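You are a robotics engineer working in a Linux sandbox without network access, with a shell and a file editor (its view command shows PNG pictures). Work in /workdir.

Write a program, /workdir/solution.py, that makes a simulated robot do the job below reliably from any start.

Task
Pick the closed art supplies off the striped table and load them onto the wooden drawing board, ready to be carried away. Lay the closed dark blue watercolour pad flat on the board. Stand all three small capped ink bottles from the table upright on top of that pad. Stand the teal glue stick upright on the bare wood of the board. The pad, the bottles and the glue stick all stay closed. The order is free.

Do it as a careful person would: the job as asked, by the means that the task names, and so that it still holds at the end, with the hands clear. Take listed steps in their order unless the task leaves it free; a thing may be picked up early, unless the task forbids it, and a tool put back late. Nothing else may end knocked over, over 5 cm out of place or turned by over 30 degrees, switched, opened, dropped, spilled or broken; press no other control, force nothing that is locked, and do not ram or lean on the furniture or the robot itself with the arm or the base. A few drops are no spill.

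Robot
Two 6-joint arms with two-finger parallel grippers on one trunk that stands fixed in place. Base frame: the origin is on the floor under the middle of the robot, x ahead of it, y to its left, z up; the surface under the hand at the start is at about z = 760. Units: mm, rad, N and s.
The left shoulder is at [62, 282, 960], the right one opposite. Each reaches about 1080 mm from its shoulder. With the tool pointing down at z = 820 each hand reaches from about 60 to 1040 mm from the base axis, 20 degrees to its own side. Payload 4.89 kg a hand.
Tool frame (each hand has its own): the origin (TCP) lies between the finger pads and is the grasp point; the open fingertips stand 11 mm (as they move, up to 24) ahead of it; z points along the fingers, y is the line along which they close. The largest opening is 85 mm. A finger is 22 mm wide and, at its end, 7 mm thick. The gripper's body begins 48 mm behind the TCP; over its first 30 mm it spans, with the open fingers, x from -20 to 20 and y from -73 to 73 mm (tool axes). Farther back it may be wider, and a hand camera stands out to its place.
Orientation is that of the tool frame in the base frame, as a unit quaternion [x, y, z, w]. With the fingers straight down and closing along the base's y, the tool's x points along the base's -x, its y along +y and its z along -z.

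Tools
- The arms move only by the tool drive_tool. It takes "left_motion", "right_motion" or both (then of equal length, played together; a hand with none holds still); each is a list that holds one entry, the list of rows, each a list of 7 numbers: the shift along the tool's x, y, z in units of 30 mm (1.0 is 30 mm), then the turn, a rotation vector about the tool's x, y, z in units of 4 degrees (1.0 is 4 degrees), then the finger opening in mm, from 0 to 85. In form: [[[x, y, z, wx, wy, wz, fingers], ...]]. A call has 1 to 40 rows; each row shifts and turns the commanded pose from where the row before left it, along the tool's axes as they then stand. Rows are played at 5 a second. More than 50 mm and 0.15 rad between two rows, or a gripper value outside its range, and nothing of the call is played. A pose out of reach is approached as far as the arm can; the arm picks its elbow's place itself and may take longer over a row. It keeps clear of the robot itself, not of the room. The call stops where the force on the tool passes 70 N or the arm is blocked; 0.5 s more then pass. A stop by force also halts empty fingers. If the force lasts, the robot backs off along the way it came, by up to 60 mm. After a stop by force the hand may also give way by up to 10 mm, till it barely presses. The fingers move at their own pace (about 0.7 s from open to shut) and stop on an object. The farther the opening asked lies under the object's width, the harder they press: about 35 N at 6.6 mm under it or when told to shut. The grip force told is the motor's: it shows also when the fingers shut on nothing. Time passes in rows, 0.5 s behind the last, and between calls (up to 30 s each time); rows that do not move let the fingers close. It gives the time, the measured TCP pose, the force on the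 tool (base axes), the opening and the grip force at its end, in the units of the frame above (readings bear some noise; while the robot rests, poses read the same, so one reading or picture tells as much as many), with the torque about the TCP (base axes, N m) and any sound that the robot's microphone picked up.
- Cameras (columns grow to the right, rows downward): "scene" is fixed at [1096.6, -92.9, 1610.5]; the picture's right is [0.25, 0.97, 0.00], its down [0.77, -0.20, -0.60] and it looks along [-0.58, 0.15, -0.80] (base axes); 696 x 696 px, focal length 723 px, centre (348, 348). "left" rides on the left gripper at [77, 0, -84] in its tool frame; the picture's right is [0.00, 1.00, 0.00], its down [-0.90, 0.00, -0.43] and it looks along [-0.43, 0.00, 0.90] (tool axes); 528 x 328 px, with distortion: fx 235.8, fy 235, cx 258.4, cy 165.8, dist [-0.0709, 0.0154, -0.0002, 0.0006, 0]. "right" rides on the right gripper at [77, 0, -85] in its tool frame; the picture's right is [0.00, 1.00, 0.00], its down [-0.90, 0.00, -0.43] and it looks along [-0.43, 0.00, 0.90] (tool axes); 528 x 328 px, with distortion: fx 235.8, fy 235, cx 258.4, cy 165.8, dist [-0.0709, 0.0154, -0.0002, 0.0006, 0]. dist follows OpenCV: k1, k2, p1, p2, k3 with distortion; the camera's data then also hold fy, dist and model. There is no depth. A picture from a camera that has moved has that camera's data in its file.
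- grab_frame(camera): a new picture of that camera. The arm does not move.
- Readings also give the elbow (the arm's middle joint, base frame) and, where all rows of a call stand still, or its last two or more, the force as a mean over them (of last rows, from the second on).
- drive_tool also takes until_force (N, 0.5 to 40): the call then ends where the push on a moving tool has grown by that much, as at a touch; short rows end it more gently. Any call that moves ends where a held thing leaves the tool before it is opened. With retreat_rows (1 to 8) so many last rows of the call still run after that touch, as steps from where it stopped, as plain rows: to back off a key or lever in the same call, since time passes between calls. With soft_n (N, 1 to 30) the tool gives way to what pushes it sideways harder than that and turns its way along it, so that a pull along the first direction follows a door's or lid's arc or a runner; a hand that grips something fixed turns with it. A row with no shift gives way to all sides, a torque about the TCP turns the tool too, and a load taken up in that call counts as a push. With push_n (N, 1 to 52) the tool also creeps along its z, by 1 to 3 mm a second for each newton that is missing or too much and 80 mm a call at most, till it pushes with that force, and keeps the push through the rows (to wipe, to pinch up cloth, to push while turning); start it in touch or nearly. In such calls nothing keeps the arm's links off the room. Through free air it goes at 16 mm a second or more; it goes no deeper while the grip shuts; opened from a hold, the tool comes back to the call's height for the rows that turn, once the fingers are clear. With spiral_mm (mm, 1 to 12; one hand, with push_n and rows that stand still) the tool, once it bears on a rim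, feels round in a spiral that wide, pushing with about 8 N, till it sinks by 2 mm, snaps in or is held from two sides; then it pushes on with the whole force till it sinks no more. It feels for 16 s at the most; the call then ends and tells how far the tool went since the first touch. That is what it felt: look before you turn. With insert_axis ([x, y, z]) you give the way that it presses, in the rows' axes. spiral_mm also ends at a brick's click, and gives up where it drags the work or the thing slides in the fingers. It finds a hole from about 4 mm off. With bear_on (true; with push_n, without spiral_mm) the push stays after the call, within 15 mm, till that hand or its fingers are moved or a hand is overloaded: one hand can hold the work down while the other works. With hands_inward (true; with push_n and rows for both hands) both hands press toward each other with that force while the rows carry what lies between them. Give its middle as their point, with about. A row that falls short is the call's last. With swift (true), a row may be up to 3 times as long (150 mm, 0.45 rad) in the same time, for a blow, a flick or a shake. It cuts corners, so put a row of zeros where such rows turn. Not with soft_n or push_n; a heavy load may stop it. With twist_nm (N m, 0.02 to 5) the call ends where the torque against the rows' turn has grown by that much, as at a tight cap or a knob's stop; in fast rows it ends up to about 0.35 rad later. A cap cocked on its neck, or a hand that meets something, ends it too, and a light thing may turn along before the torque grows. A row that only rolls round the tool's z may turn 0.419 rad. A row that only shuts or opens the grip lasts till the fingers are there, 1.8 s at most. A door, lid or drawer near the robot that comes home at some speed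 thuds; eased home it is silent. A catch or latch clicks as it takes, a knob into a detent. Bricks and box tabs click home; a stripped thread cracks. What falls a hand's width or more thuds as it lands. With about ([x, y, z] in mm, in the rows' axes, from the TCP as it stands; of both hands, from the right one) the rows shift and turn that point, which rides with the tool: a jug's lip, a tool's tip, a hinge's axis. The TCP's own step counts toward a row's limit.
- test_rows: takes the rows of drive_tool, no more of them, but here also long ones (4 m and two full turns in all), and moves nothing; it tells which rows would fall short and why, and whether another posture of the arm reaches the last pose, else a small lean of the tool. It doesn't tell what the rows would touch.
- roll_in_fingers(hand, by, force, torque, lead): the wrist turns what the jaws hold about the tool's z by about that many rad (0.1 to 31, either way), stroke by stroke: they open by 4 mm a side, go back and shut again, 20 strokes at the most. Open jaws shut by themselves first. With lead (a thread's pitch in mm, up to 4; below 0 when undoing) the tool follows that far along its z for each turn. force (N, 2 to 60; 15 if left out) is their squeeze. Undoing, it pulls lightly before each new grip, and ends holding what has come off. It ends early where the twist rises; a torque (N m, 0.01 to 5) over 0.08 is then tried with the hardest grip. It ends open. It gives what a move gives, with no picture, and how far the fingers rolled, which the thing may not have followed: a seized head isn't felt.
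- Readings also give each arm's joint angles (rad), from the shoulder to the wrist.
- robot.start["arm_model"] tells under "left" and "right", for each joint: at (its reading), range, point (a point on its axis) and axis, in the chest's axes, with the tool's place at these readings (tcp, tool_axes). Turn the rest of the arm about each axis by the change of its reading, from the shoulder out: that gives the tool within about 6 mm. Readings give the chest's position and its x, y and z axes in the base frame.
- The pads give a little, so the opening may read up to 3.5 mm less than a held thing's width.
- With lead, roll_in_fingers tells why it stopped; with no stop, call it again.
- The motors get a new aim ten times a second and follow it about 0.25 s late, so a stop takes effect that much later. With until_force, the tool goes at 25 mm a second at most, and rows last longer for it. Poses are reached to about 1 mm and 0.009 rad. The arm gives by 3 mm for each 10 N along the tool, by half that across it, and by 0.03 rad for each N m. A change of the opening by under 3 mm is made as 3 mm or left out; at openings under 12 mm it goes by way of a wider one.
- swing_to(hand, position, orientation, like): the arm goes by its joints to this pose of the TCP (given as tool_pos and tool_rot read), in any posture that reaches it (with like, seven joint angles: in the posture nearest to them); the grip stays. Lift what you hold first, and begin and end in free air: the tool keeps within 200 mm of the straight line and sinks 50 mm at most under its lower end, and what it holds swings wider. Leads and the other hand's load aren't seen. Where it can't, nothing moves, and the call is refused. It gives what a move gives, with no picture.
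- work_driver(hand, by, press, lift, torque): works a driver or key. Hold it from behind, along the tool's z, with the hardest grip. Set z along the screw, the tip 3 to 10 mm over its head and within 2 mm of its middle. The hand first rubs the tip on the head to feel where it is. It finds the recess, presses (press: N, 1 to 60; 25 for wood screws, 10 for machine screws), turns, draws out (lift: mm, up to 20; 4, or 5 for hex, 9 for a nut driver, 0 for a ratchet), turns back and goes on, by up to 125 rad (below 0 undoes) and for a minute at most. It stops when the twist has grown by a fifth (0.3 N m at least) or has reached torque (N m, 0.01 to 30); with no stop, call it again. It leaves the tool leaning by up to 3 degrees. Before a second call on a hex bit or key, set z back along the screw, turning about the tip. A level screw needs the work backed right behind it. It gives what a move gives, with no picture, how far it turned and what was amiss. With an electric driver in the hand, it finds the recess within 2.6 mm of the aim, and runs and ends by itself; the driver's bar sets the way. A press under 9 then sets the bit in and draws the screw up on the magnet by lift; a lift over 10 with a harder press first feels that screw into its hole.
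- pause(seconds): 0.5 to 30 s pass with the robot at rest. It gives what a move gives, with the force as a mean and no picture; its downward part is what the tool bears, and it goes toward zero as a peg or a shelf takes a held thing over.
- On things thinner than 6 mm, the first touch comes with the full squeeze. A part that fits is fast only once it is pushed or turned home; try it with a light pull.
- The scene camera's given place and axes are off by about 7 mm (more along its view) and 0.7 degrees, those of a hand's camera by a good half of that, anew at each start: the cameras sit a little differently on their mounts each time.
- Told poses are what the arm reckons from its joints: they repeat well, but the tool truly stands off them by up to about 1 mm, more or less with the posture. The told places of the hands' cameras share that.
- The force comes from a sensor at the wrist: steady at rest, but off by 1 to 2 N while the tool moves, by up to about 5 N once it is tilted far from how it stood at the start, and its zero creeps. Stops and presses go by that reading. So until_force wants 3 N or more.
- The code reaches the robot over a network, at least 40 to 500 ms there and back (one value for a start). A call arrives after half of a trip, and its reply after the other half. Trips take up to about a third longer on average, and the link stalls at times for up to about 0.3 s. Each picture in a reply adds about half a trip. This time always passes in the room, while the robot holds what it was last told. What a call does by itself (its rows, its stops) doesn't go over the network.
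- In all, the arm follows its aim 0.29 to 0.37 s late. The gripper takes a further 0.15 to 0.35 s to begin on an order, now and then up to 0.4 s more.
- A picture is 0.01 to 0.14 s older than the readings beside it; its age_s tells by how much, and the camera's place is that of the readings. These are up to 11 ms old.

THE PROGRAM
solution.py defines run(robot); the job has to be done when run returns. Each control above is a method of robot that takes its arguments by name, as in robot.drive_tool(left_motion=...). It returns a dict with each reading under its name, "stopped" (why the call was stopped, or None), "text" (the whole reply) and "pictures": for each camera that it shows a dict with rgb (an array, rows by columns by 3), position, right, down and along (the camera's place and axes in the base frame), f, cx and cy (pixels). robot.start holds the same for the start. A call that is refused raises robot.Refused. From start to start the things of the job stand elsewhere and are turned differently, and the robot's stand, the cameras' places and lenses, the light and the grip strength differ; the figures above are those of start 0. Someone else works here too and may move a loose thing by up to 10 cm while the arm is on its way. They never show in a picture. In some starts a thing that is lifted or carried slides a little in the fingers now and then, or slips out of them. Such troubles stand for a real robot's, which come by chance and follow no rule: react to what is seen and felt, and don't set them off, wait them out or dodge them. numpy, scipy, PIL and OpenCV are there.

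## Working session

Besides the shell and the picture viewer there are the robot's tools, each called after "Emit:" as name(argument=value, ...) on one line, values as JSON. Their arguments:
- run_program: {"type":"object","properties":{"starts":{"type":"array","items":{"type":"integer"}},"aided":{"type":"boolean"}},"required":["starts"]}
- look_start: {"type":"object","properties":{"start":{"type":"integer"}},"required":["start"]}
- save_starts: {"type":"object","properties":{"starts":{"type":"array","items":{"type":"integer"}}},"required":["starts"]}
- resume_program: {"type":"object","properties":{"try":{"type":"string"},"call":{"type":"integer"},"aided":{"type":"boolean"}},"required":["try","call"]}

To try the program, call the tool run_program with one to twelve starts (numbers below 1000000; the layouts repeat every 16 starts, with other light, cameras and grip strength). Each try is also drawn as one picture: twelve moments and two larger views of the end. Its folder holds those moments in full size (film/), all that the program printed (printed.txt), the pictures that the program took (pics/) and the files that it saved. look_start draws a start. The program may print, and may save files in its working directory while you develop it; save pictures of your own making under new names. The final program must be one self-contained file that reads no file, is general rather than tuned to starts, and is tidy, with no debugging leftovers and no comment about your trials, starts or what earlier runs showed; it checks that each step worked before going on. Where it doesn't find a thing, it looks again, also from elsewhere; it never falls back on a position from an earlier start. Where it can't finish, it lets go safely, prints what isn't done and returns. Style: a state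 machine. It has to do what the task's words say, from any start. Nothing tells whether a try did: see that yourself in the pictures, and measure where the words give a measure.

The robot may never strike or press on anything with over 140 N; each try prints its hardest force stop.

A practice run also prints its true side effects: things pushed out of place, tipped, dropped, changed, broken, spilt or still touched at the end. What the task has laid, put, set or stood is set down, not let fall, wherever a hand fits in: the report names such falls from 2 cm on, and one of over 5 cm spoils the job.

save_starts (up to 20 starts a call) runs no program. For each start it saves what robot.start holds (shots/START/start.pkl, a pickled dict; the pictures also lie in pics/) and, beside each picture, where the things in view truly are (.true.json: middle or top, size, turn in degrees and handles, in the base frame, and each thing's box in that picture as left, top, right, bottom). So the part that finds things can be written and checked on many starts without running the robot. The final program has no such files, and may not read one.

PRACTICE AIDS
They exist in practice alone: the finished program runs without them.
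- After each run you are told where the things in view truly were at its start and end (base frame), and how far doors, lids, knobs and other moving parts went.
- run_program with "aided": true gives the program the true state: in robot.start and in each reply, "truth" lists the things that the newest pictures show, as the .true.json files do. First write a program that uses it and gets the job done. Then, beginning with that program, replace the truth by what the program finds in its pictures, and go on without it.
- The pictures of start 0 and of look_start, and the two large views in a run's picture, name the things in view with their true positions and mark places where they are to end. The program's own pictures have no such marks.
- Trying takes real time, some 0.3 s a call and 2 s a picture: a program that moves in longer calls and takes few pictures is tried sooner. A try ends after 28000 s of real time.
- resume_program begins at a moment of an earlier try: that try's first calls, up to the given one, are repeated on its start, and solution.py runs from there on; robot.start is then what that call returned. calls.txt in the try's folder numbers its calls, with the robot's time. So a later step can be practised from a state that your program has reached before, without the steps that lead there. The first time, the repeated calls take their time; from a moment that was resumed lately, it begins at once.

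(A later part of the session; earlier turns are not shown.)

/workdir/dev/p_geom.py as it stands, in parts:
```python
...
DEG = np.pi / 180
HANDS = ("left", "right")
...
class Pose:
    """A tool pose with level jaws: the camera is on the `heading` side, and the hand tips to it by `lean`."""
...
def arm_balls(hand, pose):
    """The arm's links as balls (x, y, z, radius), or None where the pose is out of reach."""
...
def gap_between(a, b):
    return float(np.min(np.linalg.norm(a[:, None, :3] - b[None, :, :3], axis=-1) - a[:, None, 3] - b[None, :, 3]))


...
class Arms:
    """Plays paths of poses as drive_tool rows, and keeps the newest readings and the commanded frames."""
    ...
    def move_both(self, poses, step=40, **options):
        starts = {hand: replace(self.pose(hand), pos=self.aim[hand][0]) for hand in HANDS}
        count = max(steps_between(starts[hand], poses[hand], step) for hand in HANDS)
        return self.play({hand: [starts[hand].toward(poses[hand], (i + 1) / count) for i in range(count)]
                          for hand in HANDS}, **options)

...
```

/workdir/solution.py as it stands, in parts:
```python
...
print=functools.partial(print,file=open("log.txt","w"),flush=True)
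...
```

View /tmp/a.png

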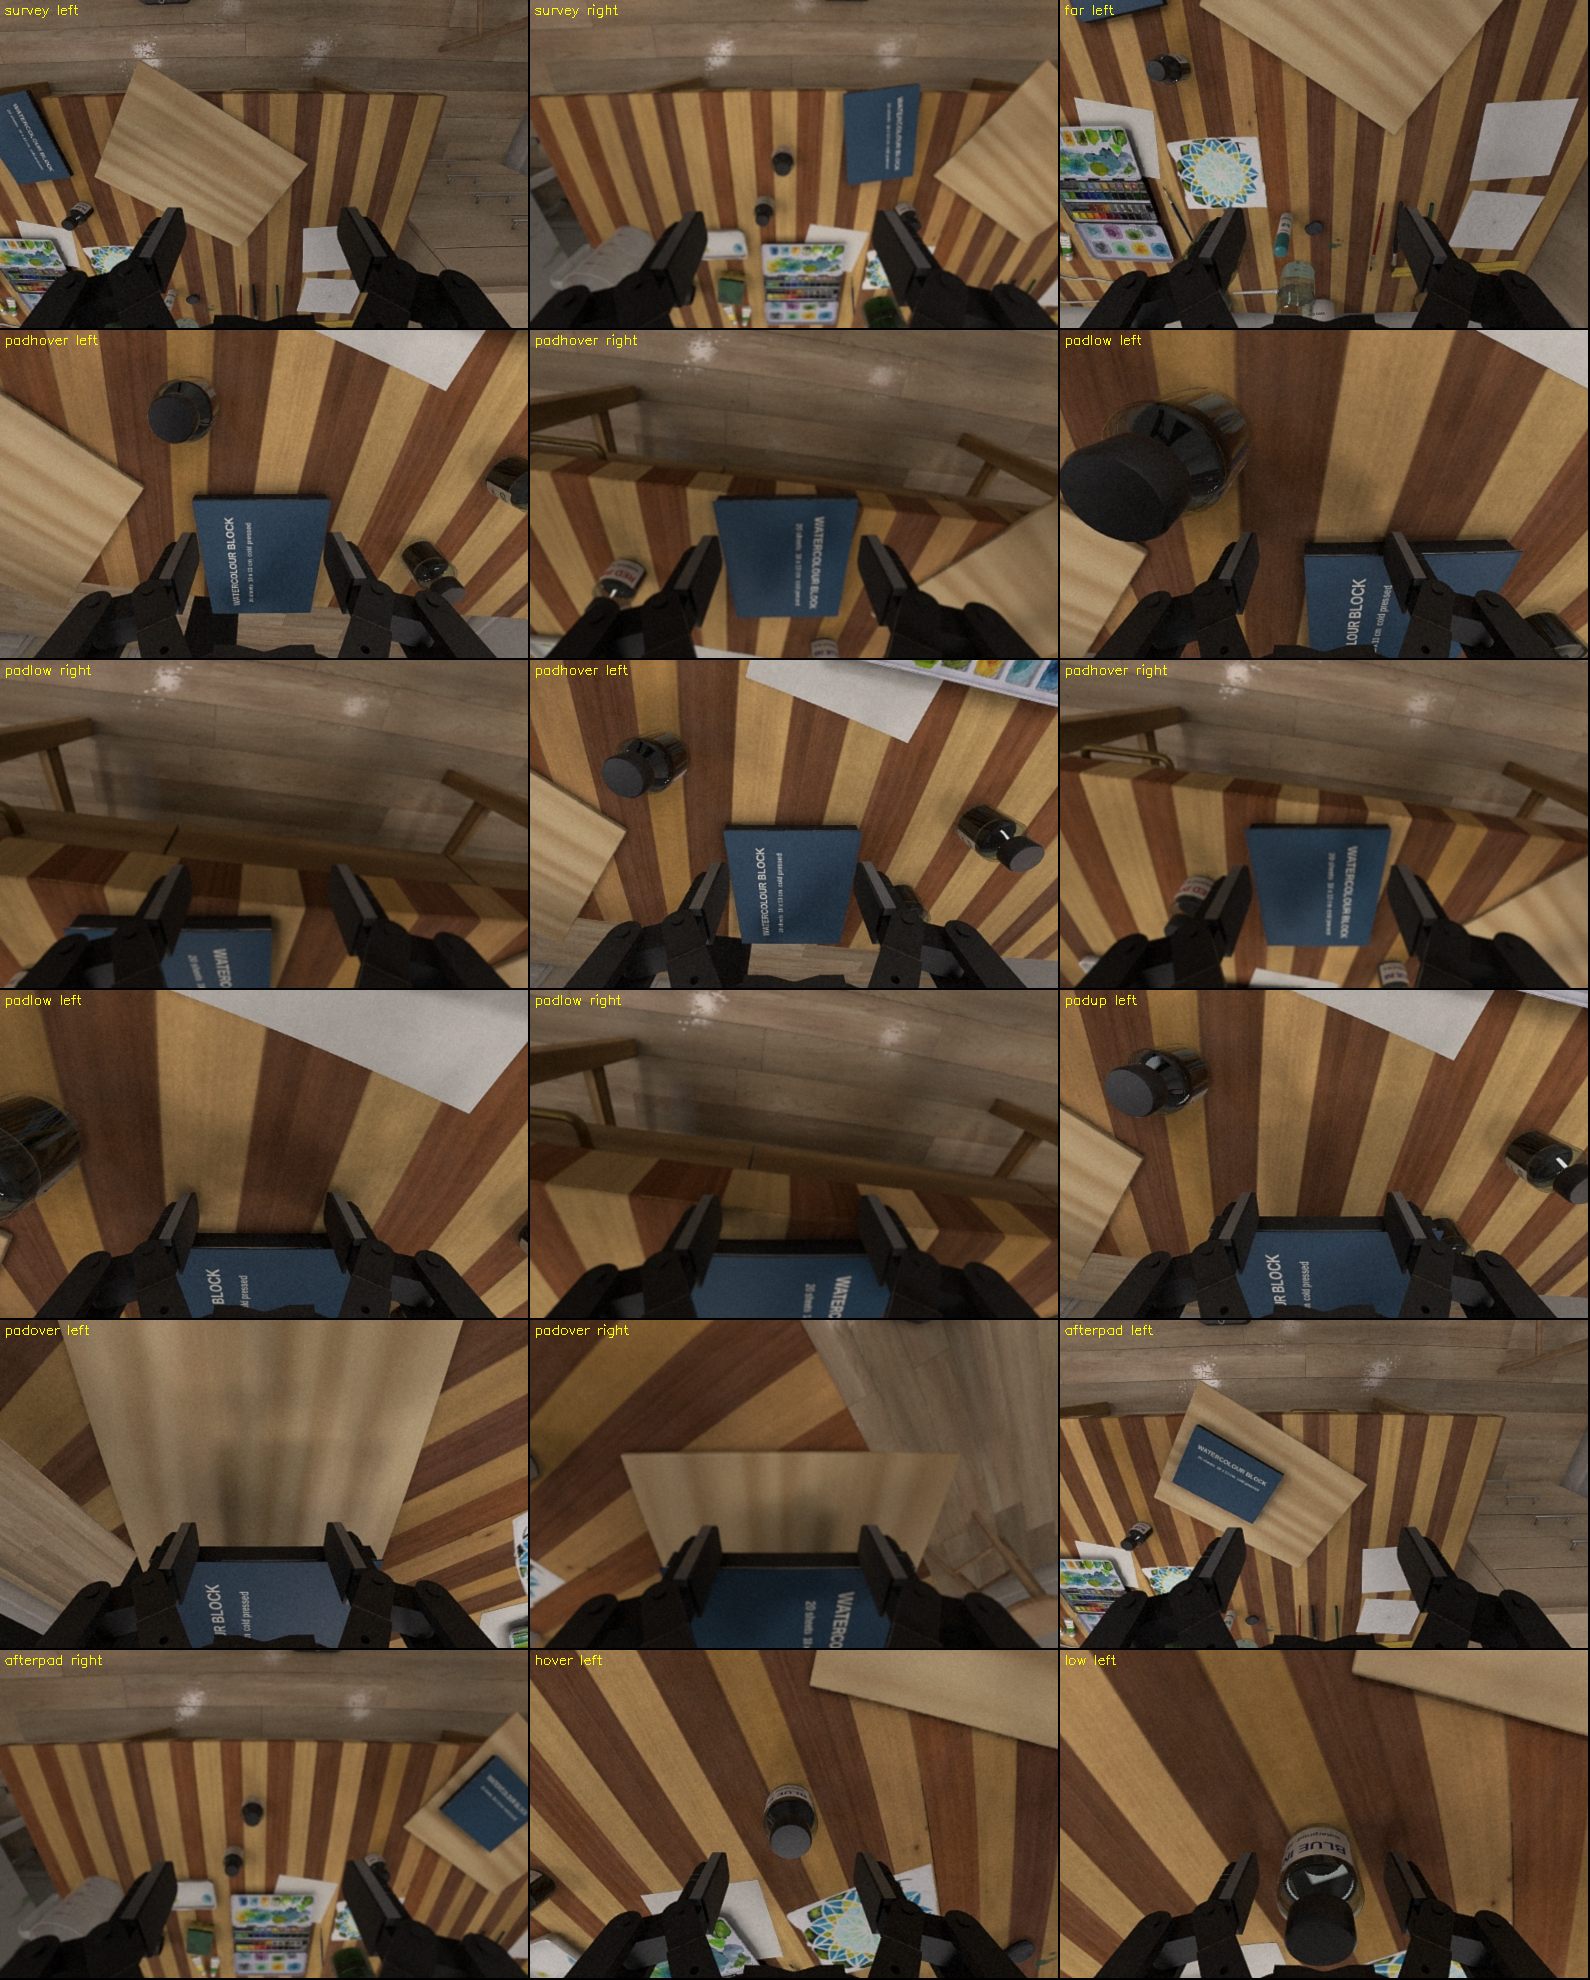

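View /tmp/b.png

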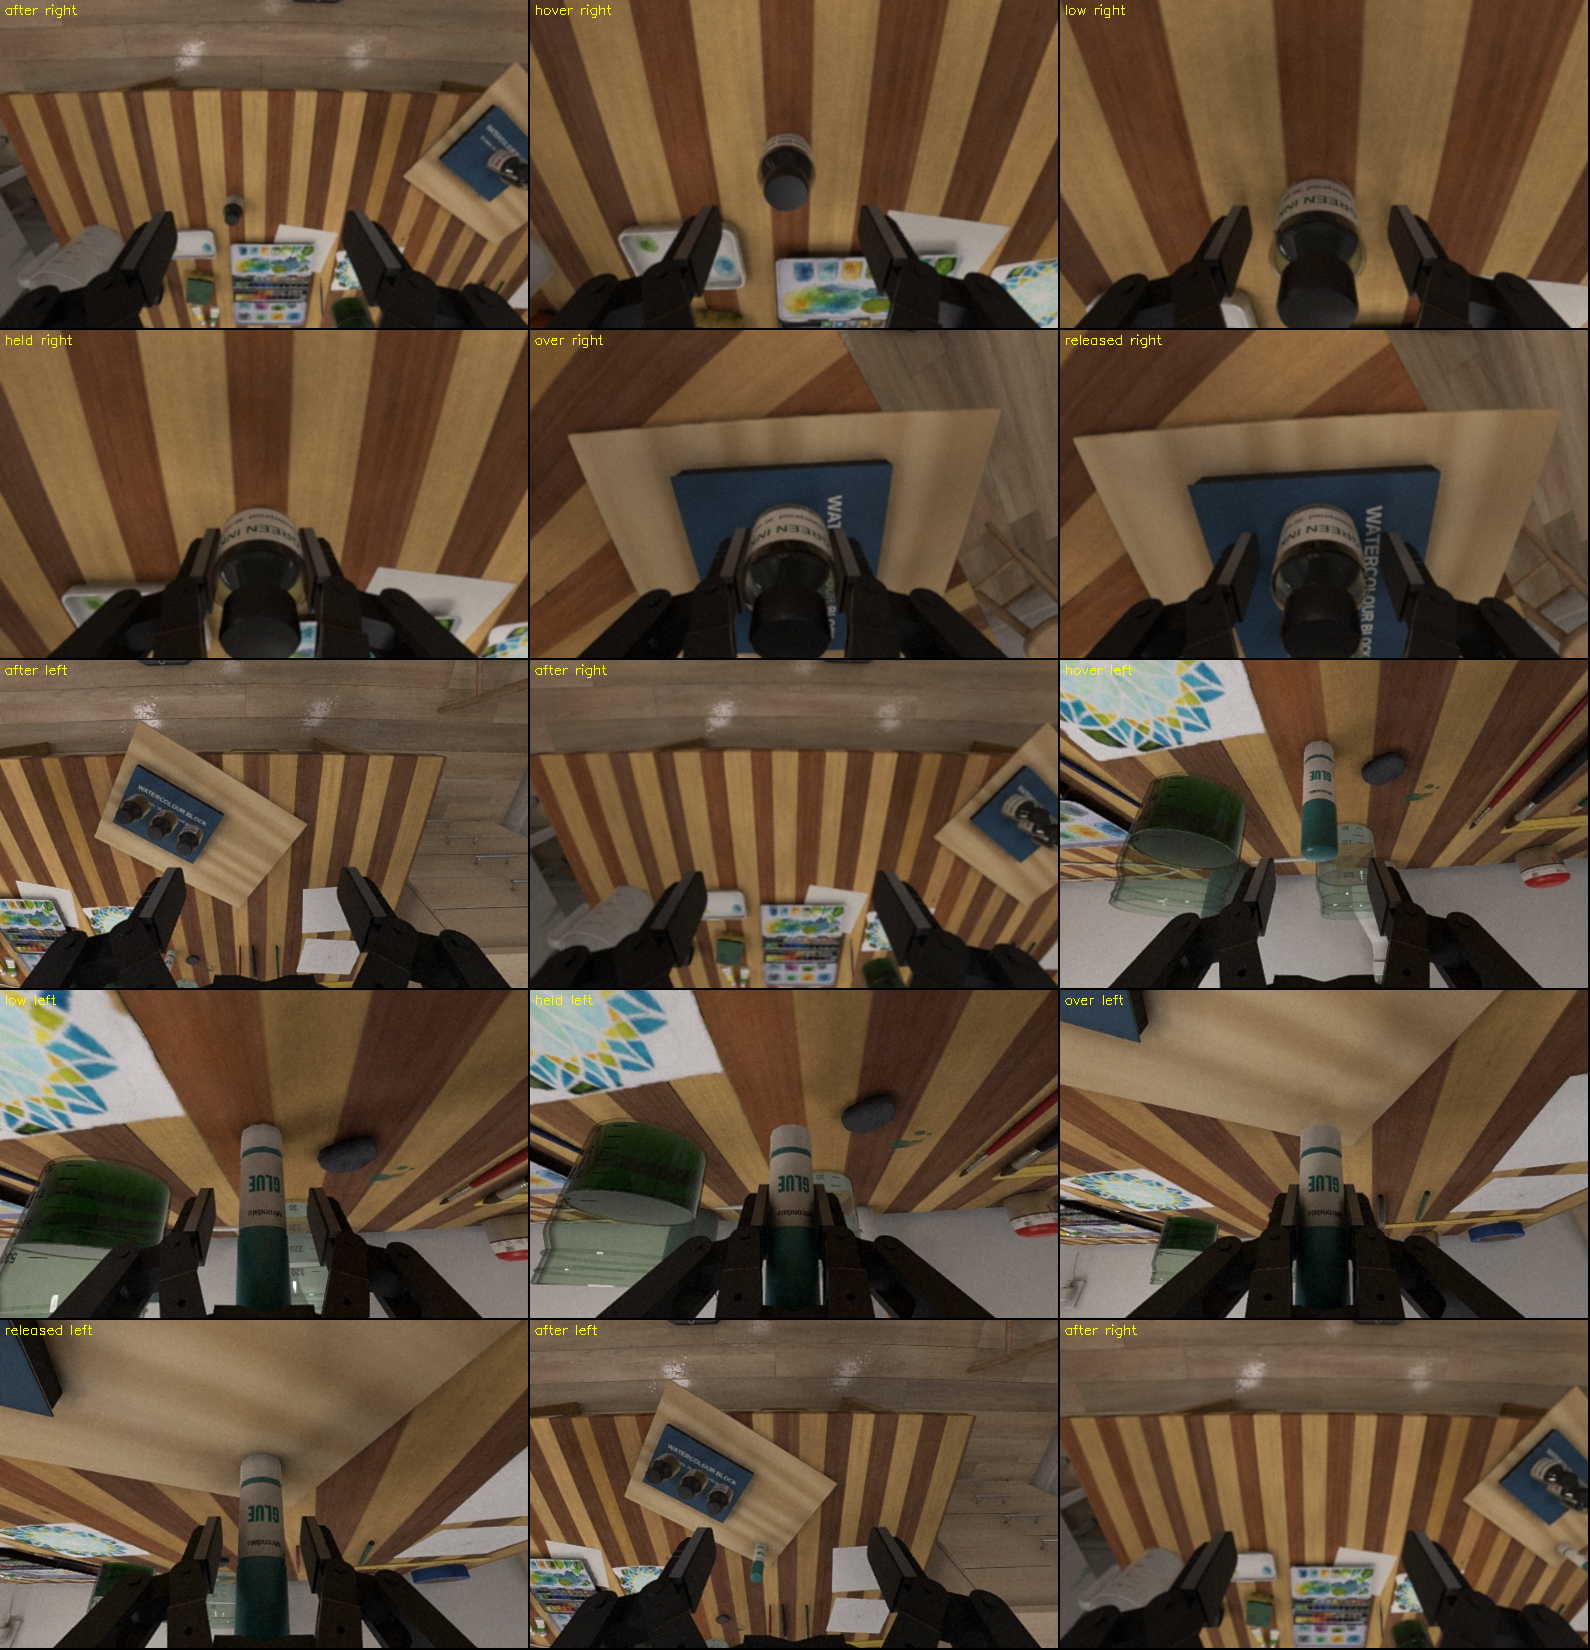

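```bash
cd /workdir && cat > dev/e5.py <<'EOF'
import pickle
ST=[{'left':Pose(np.array([520.,400,1100])),'right':Pose(np.array([520.,-250,1100]))},
    {'left':Pose(np.array([690.,230,1100])),'right':Pose(np.array([690.,-170,1100]))},
    {'left':Pose(np.array([850.,380,1060]),np.pi,12*DEG),'right':Pose(np.array([800.,-40,1060]),np.pi,12*DEG)}]
def run(robot):
    A=Arms(robot); T={}; data=[]
    for i,s in enumerate(ST):
        st=A.move_both(s,45)
        if st: print(st)
        for c in HANDS:
            r=robot.grab_frame(camera=c)
            for t in r['truth']: T[t['name']]=t
            data.append(dict(tag=f's{i}',cam=c,pic=r['pictures'][c],truth=r['truth'],known=dict(T),reading={k:v for k,v in A.reading.items() if k not in('pictures','truth','text')}))
    pickle.dump(data,open('data.pkl','wb'))
EOF
cat dev/p_geom.py dev/e5.py > solution.py && python - <<'EOF'
exec(open('/workdir/solution.py').read())
for s in ST:
    b={h:arm_balls(h,s[h]) for h in HANDS}
    print([None if v is None else v[:,:3].max(0).round() for v in b.values()], gap_between(*b.values()))
EOF
```

```text
[array([ 520.,  524., 1382.]), array([ 520., -250., 1385.])] 445.8626948590337
[array([ 690.,  407., 1362.]), array([ 690., -170., 1362.])] 308.0
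[array([ 827.,  520., 1316.]), array([ 777.,  -40., 1316.])] 316.74745550636135
```

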